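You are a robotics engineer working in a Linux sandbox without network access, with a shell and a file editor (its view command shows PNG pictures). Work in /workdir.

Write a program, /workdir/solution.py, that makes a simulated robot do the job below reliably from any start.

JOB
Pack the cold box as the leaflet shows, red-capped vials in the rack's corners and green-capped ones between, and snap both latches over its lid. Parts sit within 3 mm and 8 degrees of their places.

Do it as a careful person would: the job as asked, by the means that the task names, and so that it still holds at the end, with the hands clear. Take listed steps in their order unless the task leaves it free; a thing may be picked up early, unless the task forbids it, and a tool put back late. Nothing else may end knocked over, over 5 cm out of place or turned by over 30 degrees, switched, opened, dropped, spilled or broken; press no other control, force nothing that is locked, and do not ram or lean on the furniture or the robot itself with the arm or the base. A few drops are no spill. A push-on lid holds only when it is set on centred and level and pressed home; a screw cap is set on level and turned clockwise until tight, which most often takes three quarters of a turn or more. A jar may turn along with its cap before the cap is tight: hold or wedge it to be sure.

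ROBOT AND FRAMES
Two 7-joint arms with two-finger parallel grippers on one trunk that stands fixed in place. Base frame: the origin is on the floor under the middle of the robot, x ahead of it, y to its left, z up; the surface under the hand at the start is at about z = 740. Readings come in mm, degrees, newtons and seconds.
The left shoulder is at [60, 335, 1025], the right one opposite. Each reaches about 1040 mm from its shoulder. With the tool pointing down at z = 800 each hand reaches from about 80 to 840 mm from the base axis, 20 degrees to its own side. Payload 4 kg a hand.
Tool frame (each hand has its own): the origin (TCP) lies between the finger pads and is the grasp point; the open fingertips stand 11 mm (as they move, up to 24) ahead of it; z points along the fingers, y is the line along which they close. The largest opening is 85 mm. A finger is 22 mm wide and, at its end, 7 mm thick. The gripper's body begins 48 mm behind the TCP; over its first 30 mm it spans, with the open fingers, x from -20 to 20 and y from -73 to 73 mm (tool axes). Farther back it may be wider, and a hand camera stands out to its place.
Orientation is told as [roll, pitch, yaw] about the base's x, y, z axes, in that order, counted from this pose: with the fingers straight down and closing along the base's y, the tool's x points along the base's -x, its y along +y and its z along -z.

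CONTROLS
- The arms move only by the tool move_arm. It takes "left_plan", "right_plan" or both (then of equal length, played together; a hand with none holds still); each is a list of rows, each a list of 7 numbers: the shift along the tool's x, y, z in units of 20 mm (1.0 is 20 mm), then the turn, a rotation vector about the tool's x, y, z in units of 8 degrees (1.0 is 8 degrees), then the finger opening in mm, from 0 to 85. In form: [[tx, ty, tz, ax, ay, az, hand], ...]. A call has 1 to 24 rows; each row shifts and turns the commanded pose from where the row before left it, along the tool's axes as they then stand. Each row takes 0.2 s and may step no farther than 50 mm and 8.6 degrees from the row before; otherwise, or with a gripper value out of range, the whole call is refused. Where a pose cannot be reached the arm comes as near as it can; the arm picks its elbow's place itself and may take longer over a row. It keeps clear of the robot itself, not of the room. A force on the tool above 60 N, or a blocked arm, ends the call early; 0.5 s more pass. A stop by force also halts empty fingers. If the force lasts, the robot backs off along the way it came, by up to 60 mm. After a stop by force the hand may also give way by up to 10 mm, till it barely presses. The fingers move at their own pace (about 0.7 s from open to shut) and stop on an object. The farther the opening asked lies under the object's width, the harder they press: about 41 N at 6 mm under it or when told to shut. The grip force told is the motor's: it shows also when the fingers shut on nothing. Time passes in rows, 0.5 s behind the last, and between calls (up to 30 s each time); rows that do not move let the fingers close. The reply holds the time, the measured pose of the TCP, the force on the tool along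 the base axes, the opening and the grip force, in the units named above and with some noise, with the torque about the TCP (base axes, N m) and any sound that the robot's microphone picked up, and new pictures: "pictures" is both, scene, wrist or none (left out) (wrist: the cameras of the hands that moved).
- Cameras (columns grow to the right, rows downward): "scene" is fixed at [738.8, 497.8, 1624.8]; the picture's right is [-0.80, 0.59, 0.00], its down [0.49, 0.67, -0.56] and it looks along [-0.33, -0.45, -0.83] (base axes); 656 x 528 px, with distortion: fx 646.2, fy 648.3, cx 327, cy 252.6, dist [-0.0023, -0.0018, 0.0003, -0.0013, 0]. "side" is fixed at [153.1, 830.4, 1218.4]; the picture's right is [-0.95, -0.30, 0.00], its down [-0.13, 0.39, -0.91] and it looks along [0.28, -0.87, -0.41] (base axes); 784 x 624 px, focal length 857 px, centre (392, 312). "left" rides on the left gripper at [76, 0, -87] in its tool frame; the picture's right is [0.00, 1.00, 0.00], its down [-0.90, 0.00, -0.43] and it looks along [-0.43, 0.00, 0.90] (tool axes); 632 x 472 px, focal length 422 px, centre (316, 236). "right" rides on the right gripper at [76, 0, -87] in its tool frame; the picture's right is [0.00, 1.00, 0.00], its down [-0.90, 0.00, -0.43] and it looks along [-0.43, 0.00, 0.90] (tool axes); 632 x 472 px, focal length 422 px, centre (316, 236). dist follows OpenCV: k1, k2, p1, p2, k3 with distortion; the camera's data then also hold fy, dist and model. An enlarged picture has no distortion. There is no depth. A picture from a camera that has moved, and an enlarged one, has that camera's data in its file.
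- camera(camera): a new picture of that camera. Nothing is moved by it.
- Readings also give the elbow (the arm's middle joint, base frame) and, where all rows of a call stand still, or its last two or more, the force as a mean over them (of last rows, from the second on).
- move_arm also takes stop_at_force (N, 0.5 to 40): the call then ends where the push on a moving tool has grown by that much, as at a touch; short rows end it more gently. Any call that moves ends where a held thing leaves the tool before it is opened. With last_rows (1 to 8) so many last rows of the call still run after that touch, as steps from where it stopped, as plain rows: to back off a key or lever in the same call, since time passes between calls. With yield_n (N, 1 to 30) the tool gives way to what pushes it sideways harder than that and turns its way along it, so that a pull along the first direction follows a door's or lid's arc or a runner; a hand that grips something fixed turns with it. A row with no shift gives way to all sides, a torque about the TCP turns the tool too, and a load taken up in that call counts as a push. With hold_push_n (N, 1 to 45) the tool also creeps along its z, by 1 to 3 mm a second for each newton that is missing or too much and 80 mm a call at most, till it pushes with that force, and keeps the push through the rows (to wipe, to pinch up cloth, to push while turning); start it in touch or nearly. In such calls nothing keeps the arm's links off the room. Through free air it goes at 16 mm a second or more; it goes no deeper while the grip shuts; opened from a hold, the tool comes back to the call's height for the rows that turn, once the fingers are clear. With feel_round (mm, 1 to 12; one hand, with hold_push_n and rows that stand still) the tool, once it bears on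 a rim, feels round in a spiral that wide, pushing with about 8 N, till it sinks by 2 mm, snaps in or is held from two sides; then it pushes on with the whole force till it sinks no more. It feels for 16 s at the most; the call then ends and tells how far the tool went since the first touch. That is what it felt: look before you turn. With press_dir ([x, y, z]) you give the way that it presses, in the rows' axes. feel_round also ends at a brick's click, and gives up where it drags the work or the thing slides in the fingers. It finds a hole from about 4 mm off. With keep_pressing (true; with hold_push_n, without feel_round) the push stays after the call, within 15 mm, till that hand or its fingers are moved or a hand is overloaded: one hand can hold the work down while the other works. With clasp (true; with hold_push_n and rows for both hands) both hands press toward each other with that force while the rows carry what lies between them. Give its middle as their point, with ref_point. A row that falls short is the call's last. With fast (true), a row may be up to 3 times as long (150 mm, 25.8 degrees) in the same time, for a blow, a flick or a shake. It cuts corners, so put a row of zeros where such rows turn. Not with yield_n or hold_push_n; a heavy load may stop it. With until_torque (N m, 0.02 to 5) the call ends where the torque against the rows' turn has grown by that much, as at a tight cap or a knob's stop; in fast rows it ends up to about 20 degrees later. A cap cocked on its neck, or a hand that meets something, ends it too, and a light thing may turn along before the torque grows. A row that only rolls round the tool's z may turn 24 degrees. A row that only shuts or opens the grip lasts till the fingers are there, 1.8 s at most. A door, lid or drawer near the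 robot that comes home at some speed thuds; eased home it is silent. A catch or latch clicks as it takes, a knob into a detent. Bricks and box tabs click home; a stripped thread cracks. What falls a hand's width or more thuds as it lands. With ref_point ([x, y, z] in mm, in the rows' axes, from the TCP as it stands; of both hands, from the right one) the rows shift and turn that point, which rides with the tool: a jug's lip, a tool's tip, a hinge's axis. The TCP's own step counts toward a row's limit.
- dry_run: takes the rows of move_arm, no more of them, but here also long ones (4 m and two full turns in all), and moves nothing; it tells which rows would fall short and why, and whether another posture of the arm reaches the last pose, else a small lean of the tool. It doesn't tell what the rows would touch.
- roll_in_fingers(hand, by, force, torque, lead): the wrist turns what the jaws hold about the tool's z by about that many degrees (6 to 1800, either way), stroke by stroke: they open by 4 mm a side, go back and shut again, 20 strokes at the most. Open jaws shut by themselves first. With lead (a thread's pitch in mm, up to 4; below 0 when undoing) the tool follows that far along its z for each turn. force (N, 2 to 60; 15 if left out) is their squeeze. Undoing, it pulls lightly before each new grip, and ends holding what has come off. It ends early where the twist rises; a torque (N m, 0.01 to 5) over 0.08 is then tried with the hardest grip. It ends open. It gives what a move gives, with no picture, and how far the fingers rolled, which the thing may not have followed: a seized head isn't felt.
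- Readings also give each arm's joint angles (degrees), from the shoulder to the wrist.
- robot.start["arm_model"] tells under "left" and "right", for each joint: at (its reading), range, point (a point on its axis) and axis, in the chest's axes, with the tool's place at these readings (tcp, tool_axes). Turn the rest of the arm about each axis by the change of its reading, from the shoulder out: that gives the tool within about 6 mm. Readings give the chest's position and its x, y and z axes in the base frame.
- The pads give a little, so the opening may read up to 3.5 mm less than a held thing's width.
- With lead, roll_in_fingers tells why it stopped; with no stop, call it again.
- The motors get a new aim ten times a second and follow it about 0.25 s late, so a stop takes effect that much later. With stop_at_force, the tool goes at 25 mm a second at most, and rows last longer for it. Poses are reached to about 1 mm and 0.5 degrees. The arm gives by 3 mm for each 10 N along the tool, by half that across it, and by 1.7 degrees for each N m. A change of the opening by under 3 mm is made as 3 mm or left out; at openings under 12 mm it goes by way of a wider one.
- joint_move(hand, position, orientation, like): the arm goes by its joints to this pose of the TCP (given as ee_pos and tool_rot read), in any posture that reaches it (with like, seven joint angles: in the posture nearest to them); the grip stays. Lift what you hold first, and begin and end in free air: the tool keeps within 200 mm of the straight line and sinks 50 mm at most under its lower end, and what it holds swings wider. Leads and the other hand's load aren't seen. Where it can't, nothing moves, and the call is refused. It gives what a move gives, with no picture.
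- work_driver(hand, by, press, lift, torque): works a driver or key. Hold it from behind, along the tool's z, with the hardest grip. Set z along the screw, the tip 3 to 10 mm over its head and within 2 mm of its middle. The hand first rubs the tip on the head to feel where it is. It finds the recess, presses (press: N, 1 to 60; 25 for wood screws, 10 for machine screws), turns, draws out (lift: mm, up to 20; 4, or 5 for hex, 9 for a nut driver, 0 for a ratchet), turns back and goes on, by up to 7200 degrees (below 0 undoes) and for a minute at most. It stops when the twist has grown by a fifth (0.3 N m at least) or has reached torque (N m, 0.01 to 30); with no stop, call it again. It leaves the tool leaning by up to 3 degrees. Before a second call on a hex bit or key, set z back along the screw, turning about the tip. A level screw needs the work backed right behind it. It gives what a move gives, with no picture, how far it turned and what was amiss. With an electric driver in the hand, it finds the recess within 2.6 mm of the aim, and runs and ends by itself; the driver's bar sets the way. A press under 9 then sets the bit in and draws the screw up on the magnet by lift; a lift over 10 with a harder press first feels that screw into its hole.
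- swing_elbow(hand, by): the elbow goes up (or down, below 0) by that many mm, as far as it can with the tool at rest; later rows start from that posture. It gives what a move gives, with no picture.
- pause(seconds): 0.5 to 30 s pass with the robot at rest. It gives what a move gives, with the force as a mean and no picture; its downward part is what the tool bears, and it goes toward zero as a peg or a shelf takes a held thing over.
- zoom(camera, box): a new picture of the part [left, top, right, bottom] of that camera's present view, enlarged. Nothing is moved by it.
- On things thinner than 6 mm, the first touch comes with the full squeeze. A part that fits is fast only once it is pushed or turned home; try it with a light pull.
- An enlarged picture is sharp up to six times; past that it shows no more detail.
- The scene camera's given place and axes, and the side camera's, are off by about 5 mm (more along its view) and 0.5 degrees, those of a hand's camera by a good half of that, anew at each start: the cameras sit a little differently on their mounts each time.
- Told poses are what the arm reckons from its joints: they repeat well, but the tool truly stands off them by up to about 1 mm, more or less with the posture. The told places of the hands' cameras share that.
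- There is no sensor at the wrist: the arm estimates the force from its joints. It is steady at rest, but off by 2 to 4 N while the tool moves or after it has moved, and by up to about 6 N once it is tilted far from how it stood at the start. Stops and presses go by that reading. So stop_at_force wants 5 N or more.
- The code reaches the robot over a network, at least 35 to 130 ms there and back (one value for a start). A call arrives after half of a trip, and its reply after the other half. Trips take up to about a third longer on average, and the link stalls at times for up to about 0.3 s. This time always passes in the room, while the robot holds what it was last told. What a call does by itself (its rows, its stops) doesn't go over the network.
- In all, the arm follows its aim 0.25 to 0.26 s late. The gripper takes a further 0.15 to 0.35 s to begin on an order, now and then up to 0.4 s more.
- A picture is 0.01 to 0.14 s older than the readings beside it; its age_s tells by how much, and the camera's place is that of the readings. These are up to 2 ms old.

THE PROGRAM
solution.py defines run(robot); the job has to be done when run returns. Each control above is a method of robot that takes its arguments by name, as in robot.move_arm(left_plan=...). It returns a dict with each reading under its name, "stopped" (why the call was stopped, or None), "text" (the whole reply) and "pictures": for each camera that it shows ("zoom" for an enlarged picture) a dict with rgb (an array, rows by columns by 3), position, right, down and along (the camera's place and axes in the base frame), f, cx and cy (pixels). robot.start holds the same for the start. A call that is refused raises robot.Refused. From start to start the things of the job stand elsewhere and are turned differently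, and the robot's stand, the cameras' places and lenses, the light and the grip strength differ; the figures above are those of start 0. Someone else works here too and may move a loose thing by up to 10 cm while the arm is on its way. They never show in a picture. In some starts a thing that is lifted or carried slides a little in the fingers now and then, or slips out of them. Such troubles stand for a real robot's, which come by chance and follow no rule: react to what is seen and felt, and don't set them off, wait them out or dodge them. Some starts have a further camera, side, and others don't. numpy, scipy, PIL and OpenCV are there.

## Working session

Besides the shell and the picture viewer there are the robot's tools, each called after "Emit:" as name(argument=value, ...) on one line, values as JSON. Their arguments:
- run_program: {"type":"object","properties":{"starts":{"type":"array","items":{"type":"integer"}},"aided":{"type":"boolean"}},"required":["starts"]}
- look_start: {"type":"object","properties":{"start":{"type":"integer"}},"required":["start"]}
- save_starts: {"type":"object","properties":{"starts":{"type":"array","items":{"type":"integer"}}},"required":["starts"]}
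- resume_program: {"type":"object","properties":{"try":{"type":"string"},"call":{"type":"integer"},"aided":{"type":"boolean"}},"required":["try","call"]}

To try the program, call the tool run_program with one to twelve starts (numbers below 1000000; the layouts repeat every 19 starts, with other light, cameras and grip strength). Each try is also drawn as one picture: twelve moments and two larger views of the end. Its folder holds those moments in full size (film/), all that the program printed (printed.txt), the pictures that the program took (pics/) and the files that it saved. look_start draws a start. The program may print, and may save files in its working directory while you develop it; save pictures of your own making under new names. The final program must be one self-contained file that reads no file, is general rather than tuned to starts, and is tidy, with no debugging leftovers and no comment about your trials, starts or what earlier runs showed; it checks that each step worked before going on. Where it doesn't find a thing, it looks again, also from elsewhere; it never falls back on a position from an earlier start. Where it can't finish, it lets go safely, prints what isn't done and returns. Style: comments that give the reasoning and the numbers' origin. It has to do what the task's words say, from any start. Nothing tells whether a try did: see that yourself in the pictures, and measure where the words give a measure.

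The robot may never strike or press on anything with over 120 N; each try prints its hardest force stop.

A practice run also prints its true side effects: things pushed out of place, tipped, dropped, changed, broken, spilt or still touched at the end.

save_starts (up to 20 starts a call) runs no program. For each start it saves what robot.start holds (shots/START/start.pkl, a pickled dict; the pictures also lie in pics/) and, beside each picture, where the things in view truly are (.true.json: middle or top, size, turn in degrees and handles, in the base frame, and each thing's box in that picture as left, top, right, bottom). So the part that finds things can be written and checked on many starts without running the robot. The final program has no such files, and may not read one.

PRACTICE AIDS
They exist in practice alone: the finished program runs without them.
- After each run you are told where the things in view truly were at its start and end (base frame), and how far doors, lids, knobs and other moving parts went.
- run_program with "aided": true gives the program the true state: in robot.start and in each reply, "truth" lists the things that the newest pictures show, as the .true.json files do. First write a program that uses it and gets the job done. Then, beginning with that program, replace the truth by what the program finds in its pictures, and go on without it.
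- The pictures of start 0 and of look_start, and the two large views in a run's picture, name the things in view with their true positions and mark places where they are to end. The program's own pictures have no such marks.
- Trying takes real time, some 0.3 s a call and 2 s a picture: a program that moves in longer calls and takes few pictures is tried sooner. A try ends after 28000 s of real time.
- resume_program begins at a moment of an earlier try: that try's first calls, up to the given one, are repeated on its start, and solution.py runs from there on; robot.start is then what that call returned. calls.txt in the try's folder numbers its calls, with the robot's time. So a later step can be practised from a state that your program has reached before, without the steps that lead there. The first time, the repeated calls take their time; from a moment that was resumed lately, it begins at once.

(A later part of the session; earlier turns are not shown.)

```bash
cd /workdir; cat src/a_geometry.py src/b_parts.py
```

```text
"""Pack the cold box in the leaflet's order, then snap both latches over its lid.

Order: four coolant packs along the walls, the rack, red-capped vials in its corners,
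green-capped ones between, the inner cover, the logger in the cover's ring, the lid.

The gaps are 0.5 to 1.3 mm a side, less than the hand cameras' mounting error. So each
arm first calibrates its camera on the box's rim, and then works from its own pictures:
a part's known outline is fitted to the edges seen, on the table, in the fingers and in
the box. Lengths are in mm and angles in degrees; poses are 4 x 4 matrices. The parts'
sizes were measured from calibrated pictures, the gripper's from its data and its profile.
"""
import math
from collections import namedtuple

import cv2
import numpy as np
from scipy.ndimage import map_coordinates
from scipy.optimize import least_squares
from scipy.spatial.transform import Rotation


class Trouble(Exception):
    """A step did not work; the text says why."""


# ---------------------------------------------------------------- poses

X, Y, Z = np.eye(3)
FINGERS_DOWN = np.diag([-1.0, 1.0, -1.0, 1.0])
inv = np.linalg.inv
norm = np.linalg.norm
RANDOM = np.random.default_rng(0)


def shift(x=0.0, y=0.0, z=0.0):
    pose = np.eye(4)
    pose[:3, 3] = x, y, z
    return pose


def turn(axis, angle=1.0):
    pose = np.eye(4)
    pose[:3, :3] = Rotation.from_rotvec(np.multiply(axis, angle), degrees=True).as_matrix()
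    return pose


def twist(six):
    """The pose for a shift (first three numbers) and a rotation vector (last three); or many."""
    six = np.asarray(six, float)
    pose = np.zeros(six.shape[:-1] + (4, 4))
    pose[..., :3, :3] = Rotation.from_rotvec(np.radians(six[..., 3:])).as_matrix()
    pose[..., :3, 3], pose[..., 3, 3] = six[..., :3], 1
    return pose


def untwist(pose):
    return np.r_[pose[:3, 3], Rotation.from_matrix(pose[:3, :3]).as_rotvec(degrees=True)]


def apply(pose, points):
    """The points, given in the pose's frame, in the outer one; with many poses, a row for each."""
    origin = pose[:3, 3] if pose.ndim == 2 else pose[:, None, :3, 3]
    return np.asarray(points, float) @ pose[..., :3, :3].swapaxes(-1, -2) + origin


def unit(vectors):
    return vectors / np.maximum(norm(vectors, axis=-1, keepdims=True), 1e-9)


def wrap(angle, period=360.0):
    return (angle + period / 2) % period - period / 2


def yaw_of(pose):
    """Heading by the y axis, which stays level when a hand leans."""
    return np.degrees(np.arctan2(-pose[..., 0, 1], pose[..., 1, 1]))


def tilt_of(pose):
    return np.degrees(np.arccos(np.clip(pose[..., 2, 2], -1, 1)))


def raised(pose, height):
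    """The pose, moved straight up to that height if it is lower."""
    return shift(z=max(0.0, height - pose[2, 3])) @ pose


def righting(up):
    """The shortest turn that makes a direction point up."""
    axis = np.cross(up, Z)
    return turn(unit(axis) if axis.any() else X, math.degrees(math.acos(up[2])))


def apart(a, b):
    """The level distance between two poses."""
    return norm(a[:2, 3] - b[:2, 3])


def hand(yaw, lean=0.0):
    """Fingers down; with a positive lean the wrist tips away from the camera's side."""
    return turn(Z, yaw) @ turn(Y, lean) @ FINGERS_DOWN


def evolve(score, rows, spread, most=400, fewest=12, rounds=14, effort=4000):
    """Random search: the best rows each climb on their own, in steps that shrink to a tenth
    of `spread`, and the laggards drop out. Gives the rows left and their scores, best first."""
    marks = score(rows, 1.0)
    for scale, count in zip(np.geomspace(1, 0.1, rounds), np.geomspace(most, fewest, rounds).astype(int)):
        rows = rows[np.argsort(-marks)[:count]]
        steps = RANDOM.normal(size=(len(rows), min(50, effort // count), len(spread))) * spread * scale
        steps *= RANDOM.random(steps.shape) < 0.6
        steps[:, 0] = 0
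        tries = rows[:, None] + steps
        marks = score(tries.reshape(-1, len(spread)), scale).reshape(len(rows), -1)
        rows, marks = tries[np.arange(len(rows)), marks.argmax(1)], marks.max(1)
    return rows[np.argsort(-marks)], -np.sort(-marks)


# A cuboid in the frame `pose`, its edges along z rounded by `radius`.
Block = namedtuple("Block", "pose low high radius")


def block(pose, x, y, z, radius=0.0):
    return Block(pose, *np.array([sorted(x), sorted(y), sorted(z)], float).T, radius)


def first_hit(eye, points, blocks):
    """Where the rays from the eye through the points first meet a block: 1 is at the point."""
    first = np.full(points.shape[:-1], np.inf)
    for pose, low, high, _ in blocks:
        start = apply(inv(pose), eye)
        way = (points - eye) @ pose[:3, :3] + 1e-9
        a, b = (low - start) / way, (high - start) / way
        enter, leave = np.minimum(a, b).max(-1), np.maximum(a, b).min(-1)
        first = np.where((enter < leave) & (leave > 0), np.minimum(first, enter), first)
    return first


def hidden(eye, points, blocks):
    return first_hit(eye, points, blocks) < 1


def gap(points, blocks):
    """How far each point stays from the nearest block; inside one, below zero."""
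    least = np.full(points.shape[:-1], np.inf)
    for pose, low, high, radius in blocks:
        local = apply(shift(*-(low + high) / 2) @ inv(pose), points)
        x, y, z = (abs(local[..., k]) - half for k, half in enumerate((high - low) / 2 - (radius, radius, 0)))
        level = np.hypot(np.maximum(x, 0), np.maximum(y, 0)) + np.minimum(np.maximum(x, y), 0) - radius
        least = np.minimum(least, np.maximum(level, z))
    return least


# ---------------------------------------------------------------- the gripper's shape

def fingertip(opening):
    """How far the tips stand ahead of the TCP: 11 mm when open, on links of 57.5 mm."""
    return math.sqrt(57.5 ** 2 - (opening / 2 - 5.7) ** 2) - 33


def finger_blocks(tool, opening, margin=0.0):
    """Pad, its backing and the knuckle of both fingers."""
    half, tip = opening / 2, fingertip(opening)
    return [block(tool, (-wide - margin, wide + margin),
                  (side * (half - margin), side * (half + thick + margin)),
                  (tip - upper, tip - lower + margin))
            for side in (-1, 1)
            for wide, thick, lower, upper in ((11, 7.5, 0, 38), (8, 14, 6, 38), (14.5, 32, 38, 60))]


def gripper_points(opening):
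    """Points along the edges of everything that rides on the wrist, in the tool frame."""
    half, tip = opening / 2, fingertip(opening)
    # Each ridge is a chain of corners, mirrored in y, with so many points from one to the next.
    pad = [(11, half, tip - 38), (11, half, tip), (11, half + 7.5, tip), (11, half + 7.5, tip - 38)]
    finger = [(8, half + 14, tip - 7), (8, half + 14, tip - 36), (9, half + 33, tip - 43),
              (9, 55 + opening / 5, -48), (9, 62 + opening / 8, -70), (9, 62 + opening / 8, -88)]
    knuckle = [(14, half + 28, tip - 43), (14, half, tip - 38), (19, 0, -48), (19, 30, -48)]
    ridges = [(np.multiply(ridge, (side, 1, 1)), 4) for ridge in (pad, finger, knuckle) for side in (-1, 1)]
    ridges += [([(11, y, tip), (-11, y, tip)], 4) for y in (half, half + 7.5)]
    ridges += [([(95, 18, -78), (-58, 18, -78)], 8),                        # camera and counterweight
               ([(20, 48, -125), (95, 48, -125), (95, 0, -200)], 3)]        # the wrist's sensor head
    ridges += [([(47 * math.cos(a), 47 * math.sin(a), z) for z in (-90, -360)], 6) for a in np.radians([20, 90, 160])]
    points = np.vstack([np.vstack([*np.linspace(ridge[:-1], ridge[1:], count, endpoint=False), ridge[-1]])
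                        for ridge, count in ridges])
    return np.vstack([points, points * (1, -1, 1)])

# ---------------------------------------------------------------- the parts

# Samples, `along` apart, of an edge between two faces. A rounded edge has them on the rounding's
# axis. With `crease` it is seen whenever the first face is, otherwise only as a silhouette.
# `channel` names the picture that falls off outward across it ("any": any change of colour).
Edge = namedtuple("Edge", "points along face other radius crease channel")


def line(start, end, face, other, radius=0.0, crease=False, channel="any"):
    start, end = np.array(start, float), np.array(end, float)
    count = int(np.clip(norm(end - start) / 3, 8, 24))
    points = np.linspace(start, end, count)
    return Edge(points, (end - start) / count, face, other, radius, crease, channel)


def circle(size, z, face=Z, radius=0.0, crease=False, channel="any", centre=(0, 0), count=36):
    angles = np.arange(count) * 2 * math.pi / count
    out = np.c_[np.cos(angles), np.sin(angles), np.zeros(count)]
    points = out * (size - radius) + (*centre, z) - face * radius
    return Edge(points, np.cross(Z, out) * angles[1] * size, face, out, radius, crease, channel)


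def stripe(size, low, high, channel):
    """Both edges of a coloured band round an upright cylinder."""
    rings = circle(size, low, -Z), circle(size, high, Z)
    return [Edge(ring.points, ring.along, ring.other, ring.face, 0.0, True, channel) for ring in rings]


def rectangle(half_x, half_y, z, face=Z, radius=0.0, crease=False, channel="any"):
    inner = np.array([half_x - radius, half_y - radius, 0])
    middle = Z * z - face * radius
    return [line(middle + (out - 0.94 * np.cross(Z, out)) * inner,
                 middle + (out + 0.94 * np.cross(Z, out)) * inner, face, out, radius, crease, channel)
            for out in (X, Y, -X, -Y)]


def uprights(half_x, half_y, low, high, radius, channel="any"):
    """The four upright edges of a block; with the radius at its full size, a cylinder's wall."""
    feet = [(sx * X * (half_x - radius) + sy * Y * (half_y - radius), sx * X, sy * Y)
            for sx in (-1, 1) for sy in (-1, 1)]
    return [line(foot + Z * low, foot + Z * high, a, b, radius, False, channel) for foot, a, b in feet]


def merged(edges):
    """The same edges, joined into one for each channel, with a row for each sample."""
    def column(group, k):
        return np.concatenate([np.broadcast_to(edge[k], (len(edge.points), 3 if k < 4 else 1)) for edge in group])

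    groups = {edge.channel: [other for other in edges if other.channel == edge.channel] for edge in edges}
    return [Edge(*(column(group, k) for k in range(6)), channel) for channel, group in groups.items()]


def outline(edge, eye):
    """An edge as seen from the eye (or eyes): its points, the way outward, and which of them show."""
    ray = unit(edge.points - eye)
    first, second = (np.sum(face * ray, -1, keepdims=True) < 0 for face in (edge.face, edge.other))
    out = unit(np.cross(edge.along, ray))
    out = np.where(edge.crease, edge.other, out * np.sign(np.sum(out * (edge.face + edge.other), -1, keepdims=True)))
    return edge.points + edge.radius * out, out, np.where(edge.crease, first, first != second)[..., 0]


class Kind:
    """A kind of part. Its frame has the origin in the middle of its underside, z up.

    solids:  upright prisms (half x, half y, corner radius, top) that together enclose it;
             the last one is what the fingers hold
    period:  the turn after which it looks the same (0: round)
    edges:   its outline; `stem_hides` if the last solid can stand in front of it
    pattern: (channel, height, on, off): seen from above at that height, the channel is high
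             where on(x, y) holds and low where off(x, y) does
    tips:    how high above its underside the fingertips come when they hold it
    """

    def __init__(self, name, solids, period, edges, pattern, tips=0.0, stem_hides=False, count=1):
        self.name, self.solids, self.period, self.edges = name, solids, period, merged(edges)
        self.pattern, self.tips, self.stem_hides, self.count = pattern, tips, stem_hides, count
        self.height = max(solid[3] for solid in solids)
        self.width = 2 * solids[-1][0]
        self.size = max(math.hypot(hx - r, hy - r) + r for hx, hy, r, _ in solids)

    def blocks(self, pose, margin=1.0):
        return [block(pose, (-hx - margin, hx + margin), (-hy - margin, hy + margin), (0, top + margin), r)
                for hx, hy, r, top in self.solids]

    def body(self, count, inset=0.0):
        """A grid of points, `count` to a side, that fills the first solid; and one at the part's top."""
        half_x, half_y, radius, top = self.solids[0]
        grid = np.array([(x, y) for x in np.linspace(-1, 1, count) for y in np.linspace(-1, 1, count)])
        if radius:
            grid /= np.maximum(norm(grid, axis=1, keepdims=True), 1)
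        return np.array([(*point, z) for point in grid * (half_x - inset, half_y - inset)
                         for z in (inset, top / 2, top - inset)] + [(0, 0, self.height - inset)])


def band(inner, outer):
    return lambda x, y: (np.hypot(x, y) >= inner) & (np.hypot(x, y) <= outer)


def frame(inner, outer, longer=0.0):
    def inside(x, y):
        reach = np.maximum(abs(x), abs(y) - longer)
        return (reach >= inner) & (reach <= outer)
    return inside


# The box, in its own frame (x away from the robot, latches at +y and -y).
RIM = 115.0          # top of the blue shell
LINER = 113.2        # top of the white liner
FLOOR = 16.0
GUIDES = 57.0        # top of the ribs that part the packs' slots from the rack's place
POSTS = 87.0         # top of the corner posts, which carry the inner cover
SLOT = 53.5          # from the middle to a pack's slot, between rib (43) and wall (64)
# The rack, and the cover's ring.
RACK_TOP = 19.0
HOLE_FLOOR = 4.0
PITCH = 25.0
HOLES = [(i * PITCH, j * PITCH) for i in (-1, 0, 1) for j in (-1, 0, 1) if i or j]
PLATE = 4.0
RING_TOP = 12.5
PLUG = 5.0           # the lid's underside reaches this far into the box
# A latch, as (outward, up) from the middle of the box's underside. Open, it hangs 125 degrees
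# from upright, and the thumb lip on its back is its lowest point, 46 degrees below the hinge.
HINGE = np.array([87.0, 88.5])
LIP = 48.5           # from the hinge to that lip


def hollow(box):
    """Blocks for the box's floor and, on each side, a wall, a corner post and a rib."""
    return [block(box, (-64, 64), (-64, 64), (0, FLOOR))] + [
        block(box @ turn(Z, yaw), *sizes) for yaw in range(0, 360, 90)
        for sizes in (((63.5, 83), (-83, 83), (0, RIM)), ((43.5, 64), (43.5, 64), (0, POSTS)),
                      ((37, 43.5), (37, 43.5), (0, GUIDES)))]


def open_latches(box, underside):
    return [block(box, (-half, half), (side * 83, side * reach), (underside, top))
            for half, reach, _, top in BOX.solids[:2] for side in (-1, 1)]


def from_holes(x, y):
    return np.min([np.hypot(x - a, y - b) for a, b in HOLES], axis=0)


def vial(colour):
    return Kind(colour + "-capped vial", [(8, 8, 8, 30), (7.5, 7.5, 7.5, 38)], 0,
                [circle(7.5, 38, Z, 0.7, channel=colour), circle(7.5, 35.1, -Z, channel=colour)],
                (colour + " mask", 37, band(0, 6), band(10.5, 14)), tips=30, count=4)


BOX = Kind("cold box", [(17, 140, 0, 80), (22, 110, 0, 94), (83, 83, 0, RIM)], 90,
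           rectangle(65.55, 65.55, LINER, crease=True, channel="bright"),
           ("blue mask", LINER, frame(68, 80), frame(48, 62)))
PACK = Kind("coolant pack", [(9.5, 41, 0, 56.2), (7.4, 7.4, 7.4, 68)], 180,
            rectangle(9.5, 41, 56.2, Z, 4.2) + uprights(9.5, 41, 8, 51, 4.2) + rectangle(9.5, 41, 0, -Z, 4.2)
            + [circle(7.4, 68, Z, 1, count=24)],
            ("pale", 55, frame(0, 7, 31.5), frame(12, 17, 31.5)), tips=58.5, stem_hides=True, count=4)
PACK_BODY = np.array([(0, y, z) for y in (-34, -26, -18, 18, 26, 34) for z in (15, 35, 54)], float)
RACK = Kind("vial rack", [(39.5, 39.5, 0, RACK_TOP), (7.8, 7.8, 7.8, 64)], 90,
            [circle(8.55, RACK_TOP, crease=True, channel="dark", centre=hole, count=24) for hole in HOLES]
            + rectangle(39.6, 39.6, RACK_TOP, crease=True, channel="bright"),
            ("white", RACK_TOP, lambda x, y: frame(9, 37)(x, y) & (from_holes(x, y) > 10.5),
             lambda x, y: from_holes(x, y) < 7), tips=51, stem_hides=True)
RED, GREEN = vial("red"), vial("green")
# The label's band tells a vial's tilt, but shows well only in an enlarged picture.
CLOSE_UP = {kind: merged(kind.edges + stripe(8.05, 4, 7, kind.edges[0].channel)) for kind in (RED, GREEN)}
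COVER = Kind("inner cover", [(63, 63, 0, PLATE), (27, 27, 27, RING_TOP)], 90,
             [circle(23.6, RING_TOP, crease=True, channel="dark", count=48),
              circle(27, RING_TOP, crease=True, channel="bright", count=48)]
             + rectangle(62.9, 62.9, PLATE, crease=True),
             ("white", RING_TOP, band(24.2, 26.4), lambda x, y: band(20, 22.6)(x, y) | band(28, 30)(x, y)),
             tips=5.5)
LOGGER = Kind("temperature logger", [(23, 23, 23, 16)], 0,
              [circle(23, 16, Z, 1.5, channel="yellow", count=72),
               circle(23, 0, -Z, 1.0, channel="yellow", count=72)],
              ("yellow mask", 12, band(16, 20), band(29, 34)), tips=10)
LID = Kind("lid", [(83, 83, 0, 23), (19, 19, 19, 45)], 90,
           [circle(19, 45, Z, 2, channel="blue", count=48)] + rectangle(83, 83, 23, Z, 3)
           + rectangle(83, 83, PLUG, -Z, 3),
           ("blue mask", 41, band(0, 15), band(27, 45)), tips=30)
PARTS = (PACK, RACK, RED, GREEN, COVER, LOGGER, LID)


def surroundings(box):
    """The leaflet's stand, which begins 120 mm behind the box's middle and leans back, and the
    wall on the right, with 75 mm to spare."""
    return [block(box, (front, 530), (-260, 260), (0, top)) for front, top in ((130, 30), (165, 80), (200, 130), (235, 250))
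            ] + [block(box, (-600, 600), (-900, -470), (0, 900))]
```

```bash
cd /workdir; cat src/c_vision.py src/d_fallen.py
```

```text
# ---------------------------------------------------------------- seeing

def white_balance(rgb):
    """Gains that make the neutral things (table, liner, fingers) grey and the bright ones 0.8."""
    pixels = rgb[::3, ::3].reshape(-1, 3).astype(np.float32)
    gains = np.ones(3, np.float32)
    for limit in (0.3, 0.18, 0.1):
        top = (pixels * gains).max(1)
        neutral = (top - (pixels * gains).min(1) < limit * top) & (pixels.max(1) < 250) & (top > 25)
        if neutral.sum() > 50:
            gains = 1 / np.median(pixels[neutral] / pixels[neutral].mean(1, keepdims=True), axis=0)
    return gains * 0.8 / np.percentile(pixels.mean(1), 92)


class View:
    """A picture with its camera's pose (x right, y down, z along) and what stands in its way."""

    # Hue range and least saturation of each colour after white balance. The mat's hue is 190.
    HUES = {"red": (-14, 14, 0.3), "green": (115, 168, 0.28), "yellow": (32, 58, 0.4),
            "blue": (207, 235, 0.42), "pale": (195, 212, 0.12)}

    def __init__(self, picture, pose, gains, tool=None, blocks=()):
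        self.picture, self.pose, self.tool, self.blocks = picture, pose, tool, list(blocks)
        self.focal = np.array([picture["f"], picture.get("fy", picture["f"])])
        self.centre = np.array([picture["cx"], picture["cy"]]) - 0.5
        self.rgb = picture["rgb"].astype(np.float32) * np.float32(gains)
        self.channels = {}
        # The outlines are good to about half a plain pixel, so enlarged pictures count in coarser ones.
        self.coarse = max(1.0, picture["f"] / 860)
        self.gains = gains  #DBG

    @property
    def eye(self):
        return self.pose[:3, 3]

    def project(self, points):
        local = (points - self.eye) @ self.pose[:3, :3]
        return local[..., :2] / np.maximum(local[..., 2:], 1.0) * self.focal + self.centre

    def sees(self, points, blocks=(), border=2):
        pixels = self.project(points)
        inside = (pixels > border) & (pixels < np.array(self.rgb.shape[1::-1]) - 1 - border)
        return inside.all(-1) & ~hidden(self.eye, points, self.blocks + list(blocks))

    def channel(self, name):
        if name not in self.channels:
            self.channels[name] = np.asarray(self.make_channel(name), np.float32)
        return self.channels[name]

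    def make_channel(self, name):
        red, green, blue = self.rgb.transpose(2, 0, 1)
        if name == "hsv":
            return cv2.cvtColor(cv2.GaussianBlur(self.rgb, (0, 0), 0.7), cv2.COLOR_RGB2HSV)
        if name.endswith(" mask"):
            low, high, least = self.HUES[name.split()[0]]
            hue, saturation, value = self.channel("hsv").transpose(2, 0, 1)
            return ((hue - low) % 360 <= high - low) & (saturation > least) & (value > 0.15)
        if name == "icy":
            # The packs' light blue, which glare turns into cyan or white.
            return np.maximum(self.channel("pale mask"), self.picture["rgb"][..., 2] >= 248)
        if name == "pale":
            # A pack's top is the brightest such thing there is; other bright things count less.
            return blue * (0.6 + 0.4 * self.channel("icy"))
        if name == "grey":
            return self.channel("hsv")[..., 1] < 0.15
        if name == "mat":
            # The mat's teal where it is plain: an edge near by means that something stands there.
            hue, saturation, value = cv2.split(cv2.cvtColor(cv2.GaussianBlur(self.rgb, (0, 0), 1.5), cv2.COLOR_RGB2HSV))
            plain = cv2.morphologyEx(value, cv2.MORPH_GRADIENT, np.ones((5, 5))) < 0.12 * value
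            return (abs(hue - 186) < 12) & (saturation > 0.18) & plain
        if name == "log":
            return np.log(cv2.GaussianBlur(self.rgb, (0, 0), 0.7) + 0.05)
        if name == "white":
            return np.log(np.maximum(self.rgb.min(2), 0.1))
        light = 0.3 * red + 0.59 * green + 0.11 * blue
        return {"bright": light, "dark": -light, "red": red - np.maximum(green, blue),
                "green": green - np.maximum(red, blue), "yellow": (red + green) / 2 - blue, "blue": blue - red}[name]

    def find_edges(self, points, along, out, channel, reach):
        """Search `reach` pixels to each side of the points for the edge. Gives the edge's
        pixels, the direction across it, and whether there was one."""
        pixels = self.project(points)
        tangent = unit(self.project(points + 0.1 * along) - pixels)
        across = tangent[:, ::-1] * (-1, 1)
        across *= np.sign(np.sum(across * (self.project(points + 0.1 * out) - pixels), 1))[:, None]
        steps = np.arange(-reach - 1.25, reach + 1.3, 0.25)
        grid = (pixels[:, None, None] + steps[:, None, None] * across[:, None, None]
                + np.array([-1, 0, 1])[:, None] * tangent[:, None, None])

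        def fall(image):
            profile = map_coordinates(image, [grid[..., 1], grid[..., 0]], order=1, mode="nearest").mean(2)
            return profile[:, :-6] - profile[:, 6:]

        if channel == "any":
            strength = np.sqrt(np.mean([fall(self.rgb[..., k]) ** 2 for k in range(3)], axis=0))
        else:
            strength = fall(self.channel(channel))
        steps, rows = steps[3:-3], np.arange(len(points))
        best = np.clip((strength * np.exp(-0.5 * (steps / (1.2 * reach)) ** 2)).argmax(1), 2, len(steps) - 3)
        for _ in range(2):
            best = np.clip(best + np.sign(strength[rows, best + 1] - strength[rows, best - 1]).astype(int)
                           * (np.maximum(strength[rows, best + 1], strength[rows, best - 1]) > strength[rows, best]),
                           2, len(steps) - 3)
        before, peak, after = (strength[rows, best + k] for k in (-2, 0, 2))
        offset = steps[best] + 0.25 * (before - after) / np.minimum(before - 2 * peak + after, -1e-6)
        # Steps under 0.025 of white are grain.
        found = (peak > 0.025) & (peak >= before) & (peak >= after)
        return pixels + offset[:, None] * across, across, found


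Sighting = namedtuple("Sighting", "view points pixels across found")


def sight(view, kind, pose, reach, blocks=(), edges=None):
    """Where the picture has the edges that the part would show at this pose; points in its frame."""
    eye = apply(inv(pose), view.eye)
    stem = kind.blocks(pose)[-1:] if kind.stem_hides else []
    parts = []
    for edge in edges or kind.edges:
        points, out, shown = outline(edge, eye)
        world, on_stem = apply(pose, points), points[:, 2] > kind.solids[0][3] + 0.5
        shown &= view.sees(world, blocks) & (on_stem | ~hidden(view.eye, world, stem))
        along, out = unit(edge.along[shown]) @ pose[:3, :3].T, out[shown] @ pose[:3, :3].T
        parts.append((points[shown], *view.find_edges(world[shown], along, out, edge.channel, reach * view.coarse)))
    return Sighting(view, *(np.concatenate(column) for column in zip(*parts)))


def misses(sightings, pose):
    """In pixels, how far each edge that was found lies from the part's outline."""
    return np.concatenate([np.sum((s.view.project(apply(pose, s.points)) - s.pixels) * s.across, 1)[s.found]
                           / s.view.coarse for s in sightings])


# shown: how many samples of the outline are in view; seen: how many of them have an edge within a
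# pixel; quality: their share; doubt: how loosely they fix the level position, in mm for a pixel of noise.
Fit = namedtuple("Fit", "pose quality seen shown doubt")


def fit(kind, pose, views, leeway, reaches=(6, 3, 2), pivot=None, blocks=(), edges=None):
    """Move the part's outline onto the edges in the views. `leeway` tells how far the given
    pose may be off: three shifts and three turns, in the frame `pivot` (else the part's)."""
    pivot = pose if pivot is None else pivot
    relative, leeway, change = inv(pivot) @ pose, np.array(leeway, float), np.zeros(6)

    def posed(six):
        return pivot @ twist(six) @ relative

    for reach in reaches:
        sightings = [sight(view, kind, posed(change), reach, blocks, edges) for view in views]
        for _ in range(4):
            miss = misses(sightings, posed(change))
            slopes = np.array([misses(sightings, posed(change + 0.01 * d)) - miss for d in np.eye(6)]).T
            slopes *= leeway / 0.01
            weights = 1 / (1 + (miss / (reach / 4)) ** 2)
            spread = inv(slopes.T @ (slopes * weights[:, None]) + np.eye(6))
            change -= leeway * (spread @ (slopes.T @ (miss * weights) + change / np.maximum(leeway, 1e-9)))
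    seen, shown = np.sum(abs(misses(sightings, posed(change))) < 1.0), sum(len(s.found) for s in sightings)
    result = Fit(posed(change), seen / max(1, shown), seen, shown, norm((leeway * np.sqrt(np.diag(spread)))[:2]))
    DBG.fit(kind, result, sightings)  #DBG
    return result


def level_leeway(kind, far, height=0.0):
    """For a part that stands upright: it may be `far` mm off, and turned to match."""
    return far, far, height, 0, 0, (far * 57 / kind.size if kind.period else 0)


def candidates(view, kind, ground, centre, span, blocks=(), most=6):
    """Poses at which the part's pattern shows, best first, on the level `ground` near `centre`."""
    channel, height, on, off = kind.pattern
    cell = 2.5 if kind is BOX else 1.25
    steps = np.arange(-span, span, cell)
    xs, ys = np.meshgrid(centre[0] + steps, centre[1] + steps)
    grid = np.stack([xs, ys, np.full_like(xs, ground + height)], -1)
    pixels = view.project(grid).astype(np.float32)
    valid = cv2.resize(view.sees(grid[::4, ::4], blocks).astype(np.float32), xs.shape)
    flat = cv2.remap(view.channel(channel), pixels[..., 0], pixels[..., 1], cv2.INTER_LINEAR) * valid
    if channel.endswith("mask") and flat.sum() * cell ** 2 < 40:
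        return []
    half = int(min(kind.size + 12, 46 if kind in (COVER, LID) else 115) / cell)
    kx, ky = np.meshgrid(*[np.arange(-half, half + 1) * cell] * 2)

    def mean(region, yaw):
        c, s = math.cos(math.radians(yaw)), math.sin(math.radians(yaw))
        kernel = region(c * kx + s * ky, c * ky - s * kx).astype(np.float32)
        total, share = (cv2.filter2D(image, -1, kernel / kernel.sum(), borderType=cv2.BORDER_CONSTANT)
                        for image in (flat, valid))
        return np.where(share > 0.55, total / np.maximum(share, 0.55), np.nan)

    # The patterns of cover and lid are round; their turn is found from their sides afterwards.
    yaws = [0] if kind in (COVER, LID) or not kind.period else np.arange(-kind.period / 2, kind.period / 2, 7.5)
    scores = np.nan_to_num([mean(on, yaw) - mean(off, yaw) for yaw in yaws])
    score, found = scores.max(0), []
    while len(found) < most and score.max() > (0.4 if channel.endswith("mask") else 0.06):
        row, column = np.unravel_index(score.argmax(), score.shape)
        pose = shift(xs[row, column], ys[row, column], ground) @ turn(Z, yaws[scores[:, row, column].argmax()])
        found.append(square_up(view, kind, pose, blocks) if kind in (COVER, LID) else pose)
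        score[np.hypot(xs - pose[0, 3], ys - pose[1, 3]) < max(18, 0.4 * kind.size)] = 0
    return found


def square_up(view, kind, pose, blocks):
    """Turn a square part about its middle to where its sides meet the most edges."""
    half, _, _, top = kind.solids[0]
    sides = np.vstack([edge.points for edge in rectangle(half, half, top - 1)])
    poses = [pose @ turn(Z, yaw) for yaw in np.arange(-45, 45, 1.0)]
    points = np.array([apply(p, sides) for p in poses])
    pixels = view.project(points)
    smooth = cv2.GaussianBlur(view.rgb, (0, 0), 2)
    slope = np.sqrt(sum(cv2.Sobel(smooth, -1, *d) ** 2 for d in ((1, 0), (0, 1))).sum(2))
    values = map_coordinates(np.sqrt(slope), [pixels[..., 1], pixels[..., 0]], order=1)
    return poses[int((values * view.sees(points, blocks)).sum(1).argmax())]


def share_of(view, mask, points, blocks=()):
    """The share of the points in view that show a colour."""
    pixels = view.project(points)[view.sees(points, blocks)]
    return map_coordinates(view.channel(mask), pixels.T[::-1], order=1).sum() / max(1, len(pixels))


def detect(view, kind, ground, centre, span=260, blocks=(), doubt=2.0):
    """The parts of a kind that stand in view: patterns that their outline confirms, best first."""
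    whole = sum(np.sum(edge.crease[:, 0] | (edge.face[:, 2] > 0)) for edge in kind.edges)
    found = []
    for pose in candidates(view, kind, ground, centre, span, blocks, 2 * kind.count + 2):
        result = fit(kind, pose, [view], level_leeway(kind, 8, 6 if kind is BOX else 1.5), (7, 4, 2), blocks=blocks)
        if result.quality > 0.6 and result.seen > (0.6 if kind is BOX else 0.25) * whole and result.doubt < doubt and (
                kind is not PACK or share_of(view, "icy", apply(result.pose, PACK_BODY), blocks) > 0.3):
            found.append(result)
    distinct = []
    for result in sorted(found, key=lambda f: -f.quality):
        if all(apart(result.pose, other.pose) > 14 for other in distinct):
            distinct.append(result)
    return distinct[:kind.count]


# ---------------------------------------------------------------- parts that have fallen

# In any pose, a part is known by its whole outline and by a colour that shows round one point of
# its axis, at `height`. `rests` are its directions that can point up when it lies on the mat,
# each with a merit: 8 upright, 4 one easy turn from that, 0 otherwise.
Tumble = namedtuple("Tumble", "colour height edges rests")
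SIDES = [(Z, 8), (Y, 4), (-Y, 4), (X, 0), (-X, 0)]
ROUND = [(Z, 8)] + [(turn(Z, yaw)[:3, 0], 0) for yaw in range(0, 360, 30)]
TUMBLES = {
    PACK: Tumble("icy", 28, merged(PACK.edges + uprights(7.4, 7.4, 58, 67, 7.4)), SIDES),
    RACK: Tumble("grey", RACK_TOP, merged(RACK.edges + rectangle(39.5, 39.5, 0, -Z) + uprights(39.5, 39.5, 1, 18, 1)
                                          + [circle(7.8, 64, Z, 1)]), SIDES),
    COVER: Tumble("grey", PLATE, merged(COVER.edges + rectangle(63, 63, 0, -Z)), [(Z, 8)]),
    LOGGER: Tumble("yellow mask", 8, merged(LOGGER.edges + uprights(23, 23, 2, 14, 23, "yellow")), ROUND),
    LID: Tumble("blue mask", 38, LID.edges, [(Z, 8)]),
    **{kind: Tumble(kind.pattern[0], 36.5, merged(CLOSE_UP[kind] + uprights(8, 8, 2, 21, 8) + [circle(8, 0, -Z, 1)]),
                    ROUND + [(-Z, -8)]) for kind in (RED, GREEN)}}


def sample(image, pixels):
    pixels = np.float32(pixels)
    return cv2.remap(image, pixels[..., 0], pixels[..., 1], cv2.INTER_LINEAR, borderMode=cv2.BORDER_REPLICATE)


def visibility(view, blocks):
    """A quick test of which points a view shows, by a depth map with a cell for 3 x 3 pixels."""
    pixels = np.dstack(np.meshgrid(*(np.arange(0, size, 3) for size in view.rgb.shape[1::-1])))
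    rays = np.dstack([(pixels - view.centre) / view.focal, np.ones(pixels.shape[:2])])
    depth = np.float32(first_hit(view.eye, apply(view.pose, rays), view.blocks + blocks).clip(0, 1000))
    depth[[0, -1]] = depth[:, [0, -1]] = 0
    return lambda points: (points - view.eye) @ view.pose[:3, 2] < sample(depth, view.project(points) / 3) + 4


def outline_score(kind, poses, view, visible, step):
    """For many poses: the length of outline that has contrast across it, less that which has none."""
    eyes, total = apply(inv(poses), [view.eye]), 0
    for edge in TUMBLES[kind].edges:
        points, out, shown = outline(edge, eyes)
        inner, outer = (apply(poses, points + sign * step * out) for sign in (-1, 1))
        shown &= visible(inner)
        inner, outer = view.project(inner), view.project(outer)
        if edge.channel == "any":
            contrast = norm(sample(view.channel("log"), inner) - sample(view.channel("log"), outer), axis=-1) / 0.35
        else:
            contrast = (sample(view.channel(edge.channel), inner) - sample(view.channel(edge.channel), outer)) / 0.08
        contrast = contrast.clip(-0.5, 1)
        if kind is PACK:
            # Its body looks the same either way up, so the white cap counts double.
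            contrast *= np.where(edge.points[:, 2] < 57, sample(view.channel("icy"), inner),
                                 2 - 2 * sample(view.channel("pale mask"), inner))
        total += np.sum(shown * norm(np.cross(edge.along, unit(points - eyes)), axis=-1) * (contrast - 0.4), 1)
    return total


def guess_poses(kind, views, centre, ground, blocks):
    """The likeliest poses for a part within 120 mm of the centre, whichever way it lies. They start
    where most views show its colour and no known thing stands, and climb by their outlines."""
    colour, height, _, rests = TUMBLES[kind]
    visibles = [visibility(view, blocks) for view in views]
    points = RANDOM.uniform((*centre[:2] - 120, ground - 5), (*centre[:2] + 120, ground + 150), (1000, 1000, 3))
    votes = sum(visible(points) * (3 * sample(cv2.dilate(view.channel(colour), None), view.project(points)) - 2)
                for view, visible in zip(views, visibles))
    points = points[votes > 1.5][:60000]
    points = points[gap(points, blocks) > 2]
    if not len(points):
        return []
    count, body = 12000, kind.body(3, 2)
    blocks = [near for near in blocks if gap(points[:500], [near]).min() < 2 * kind.size + 40]
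    lying = np.array([righting(up) for up, _ in rests])[RANDOM.integers(len(rests), size=count) * (RANDOM.random(count) < 0.6)]
    leans = RANDOM.normal(size=(count, 3)) * RANDOM.choice([0, 10, 35], (count, 1))
    turns = (Rotation.from_rotvec(np.outer(RANDOM.uniform(-180, 180, count), Z), degrees=True)
             * Rotation.from_rotvec(leans, degrees=True) * Rotation.from_matrix(lying[:, :3, :3]))

    def score(rows, scale):
        poses = twist(rows) @ shift(z=-height)
        step, inside = max(0.8, scale * min(kind.size / 4, 7)), apply(poses, body)
        sunk = np.maximum(-gap(inside, blocks), ground - 8 - inside[..., 2]).clip(0).sum(1)
        # Upside down, the flat parts show nothing to know them by.
        flipped = (kind in (RACK, COVER, LOGGER, LID)) & (tilt_of(poses) > 105)
        return sum(outline_score(kind, poses, *pair, step) for pair in zip(views, visibles)) - 3 * sunk - 1000 * flipped

    rows, _ = evolve(score, np.c_[RANDOM.choice(points, count), turns.as_rotvec(degrees=True)],
                     np.r_[np.array([1, 1, 1.5]) * min(8, kind.size / 3), 15, 15, 15])
    return list(twist(rows[:4]) @ shift(z=-height))


def find_fallen(kind, views, centre, ground, blocks, seats):
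    """The pose of a part that isn't among the blocks, or None. It may have dropped into one of the seats."""
    if len(views) < 2:
        return None
    fits = [fit(kind, pose, views, (2, 2, 2, 4, 4, 4 if kind.period else 0), (3, 2), blocks=blocks, edges=TUMBLES[kind].edges)
            for pose in seats + guess_poses(kind, views, centre, ground, blocks)]
    DBG.log("fallen", kind.name, [(round(f.quality, 2), f.seen, round(tilt_of(f.pose))) for f in fits])  #DBG
    fits = [found for found in fits if found.quality > 0.6 and found.seen > 60]
    return max(fits, key=lambda found: found.quality * found.seen).pose if fits else None


# Two opposite faces of a part, `width` apart along the y axis of `frame`. The pads' middle may stray
# `span` along that frame's x and z; on a cylinder, the frame may spin about its z.
Pinch = namedtuple("Pinch", "frame width span spins")
# tool: where the hand goes, with the fingers at `opening`; held: the part's pose in the tool frame
# once they have shut to `width`; up: the part's direction that is to point up when it is set down.
Grasp = namedtuple("Grasp", "mark tool opening width held up")


def pinches(kind):
    found, below = [], 0
    for half_x, half_y, radius, top in kind.solids:
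        middle, high = shift(z=(top + below) / 2), (top - below) / 2
        if radius:
            found.append(Pinch(middle, 2 * radius, (0, max(0, high - 3)), True))
        else:
            found += [Pinch(middle @ turn(Z, yaw + flip), 2 * across, np.maximum(0, (along - 7, high - 7)), False)
                      for yaw, across, along in ((0, half_y, half_x), (90, half_x, half_y)) for flip in (0, 180)]
        span = np.maximum(0, np.array([half_x, half_y]) - 0.3 * radius - 7)
        found += [Pinch(shift(z=top / 2) @ turn(X, angle), top, span, False) for angle in (-90, 90)]
        below = top
    return [pinch for pinch in found if 10 < pinch.width < 83]


def grasps_on(pinch, kind, pose, blocks, ground, reaches):
    """Good ways to come straight down on a pinch. A row holds: the spin; the hand's pitch between the
    faces; the point on them (two numbers); how far the tips go past it; how far the pads' middle stays
    off it; a turn and a shift of the open hand, which shutting takes out; the share of 30 mm more opening."""
    low = np.array([-1e3, -1e3, -pinch.span[0], -pinch.span[1], 2.5, -7, -25, -10, 0.1])
    high = np.array([1e3, 1e3, pinch.span[0], pinch.span[1], 9, 7, 25, 10, 1])
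    widest, tip = min(85, pinch.width + 30), fingertip(pinch.width)
    shut = gripper_points(pinch.width)
    parting, fingers = gripper_points(widest) - shut, shut[:, 2] > -45
    ups, merits = (np.array(column) for column in zip(*TUMBLES[kind].rests))
    floors = (kind.body(7) @ ups.T).min(0)

    def tools(rows):
        spin, pitch, x, z, depth, offset, skew, aside, _ = rows.clip(low, high).T
        o = np.zeros(len(rows))
        local = (pinch.frame @ twist(np.c_[x, o, z, o, o, spin * pinch.spins]) @ twist(np.c_[o, o, o, o, pitch, o])
                 @ twist(np.c_[offset, o, depth - tip, o, o, o]))
        return local, pose @ local @ twist(np.c_[o, aside, o, o, o, skew])

    def judge(rows):
        """The room round the hand, the merit of each rest that the grasp allows, and the grasp's mark."""
        rows = rows.clip(low, high)
        local, world = tools(rows)
        opened, closed = apply(world, shut + parting * rows[:, 8, None, None]), apply(local, shut)
        swept = np.hstack([opened, apply(world, shut[fingers])])
        room = np.min([gap(swept, blocks).min(1), swept[..., 2].min(1) - ground,
                       4 * gap(closed, kind.blocks(np.eye(4), 0)).min(1) + 6,
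                       *(gap(opened[:, fingers] + Z * rise, kind.blocks(pose, 0)).min(1) for rise in (0, 6, 14, 28))], 0)
        # In a rest, the hand has to stay off the mat and lean no more than 50 degrees.
        able = ((closed @ ups.T).min(1) > floors + 2.5) & (local[:, :3, 2] @ ups.T < -0.64)
        merit, lean = np.where(able, merits, -20), 180 - tilt_of(world)
        lever = norm(apply(local, [(0, 0, tip - 5)])[:, 0] - Z * kind.solids[0][3] / 2, axis=1)
        return room, merit, (np.minimum(room, 4) + 5 * np.minimum(room - 1, 0) + merit.max(1) - 20 * ~reaches(world)
                             - np.maximum(lean - 45, 0) - lean / 50 - lever / 30 + np.minimum(rows[:, 4], 6) / 5
                             - abs(rows[:, 5:]) @ (0.1, 0.1, 0.25, 0.5))

    rows = RANDOM.uniform(low, high, (5000, 9))
    rows = rows[tilt_of(tools(rows)[1]) > 130]
    if len(rows) < 10:
        return []
    rows = evolve(lambda rows, _: judge(rows)[2], rows, np.array([12, 12, 5, 5, 2, 3, 8, 3, 0.2]), 40, 6, 16, 480)[0]
    # The shapes are on the safe side, and a loose part gives way, so 2 mm too little room may do.
    return [Grasp(mark, world, pinch.width + (widest - pinch.width) * row[8], pinch.width, inv(local), ups[merit.argmax()])
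            for row, local, world, room, merit, mark in zip(rows.clip(low, high), *tools(rows), *judge(rows))
            if (DBG.rooms.append((round(pinch.width), round(room, 1), merit.max(), round(mark, 1))) or True)  #DBG
            if room > -2.5 and merit.max() >= 0]


def plan_grasps(kind, pose, blocks, ground, reaches):
    """Ways to take a part however it lies, best first."""
    DBG.rooms = []  #DBG
    blocks = [near for near in blocks if gap(pose[:3, 3], [near]) < 300]
    grasps = [grasp for pinch in pinches(kind) for grasp in grasps_on(pinch, kind, pose, blocks, ground, reaches)]
    DBG.log("grasps", len(grasps), " ".join(f"w{w} r{r} m{m} {k}|" for w, r, m, k in sorted(DBG.rooms, key=lambda r: -r[3])[:5]))  #DBG
    return sorted(grasps, key=lambda grasp: -grasp.mark)


def bare_mat(views, box):
    """A function that tells for points how much bare mat the views show round them."""
    corner, cell = np.array([-320, -460]), 2.0
    xs, ys = corner[:, None, None] + cell * np.indices((240, 500))
    grid = apply(box, np.dstack([xs, ys, np.zeros_like(xs)]))
    bare = np.any([view.sees(grid) & (sample(view.channel("mat"), view.project(grid)) > 0.5) for view in views], 0)
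    room = cell * cv2.distanceTransform(np.uint8(bare), cv2.DIST_L2, 5)
    return lambda points: map_coordinates(room, np.moveaxis(apply(inv(box), points)[..., :2] - corner, -1, 0) / cell, order=0)
```

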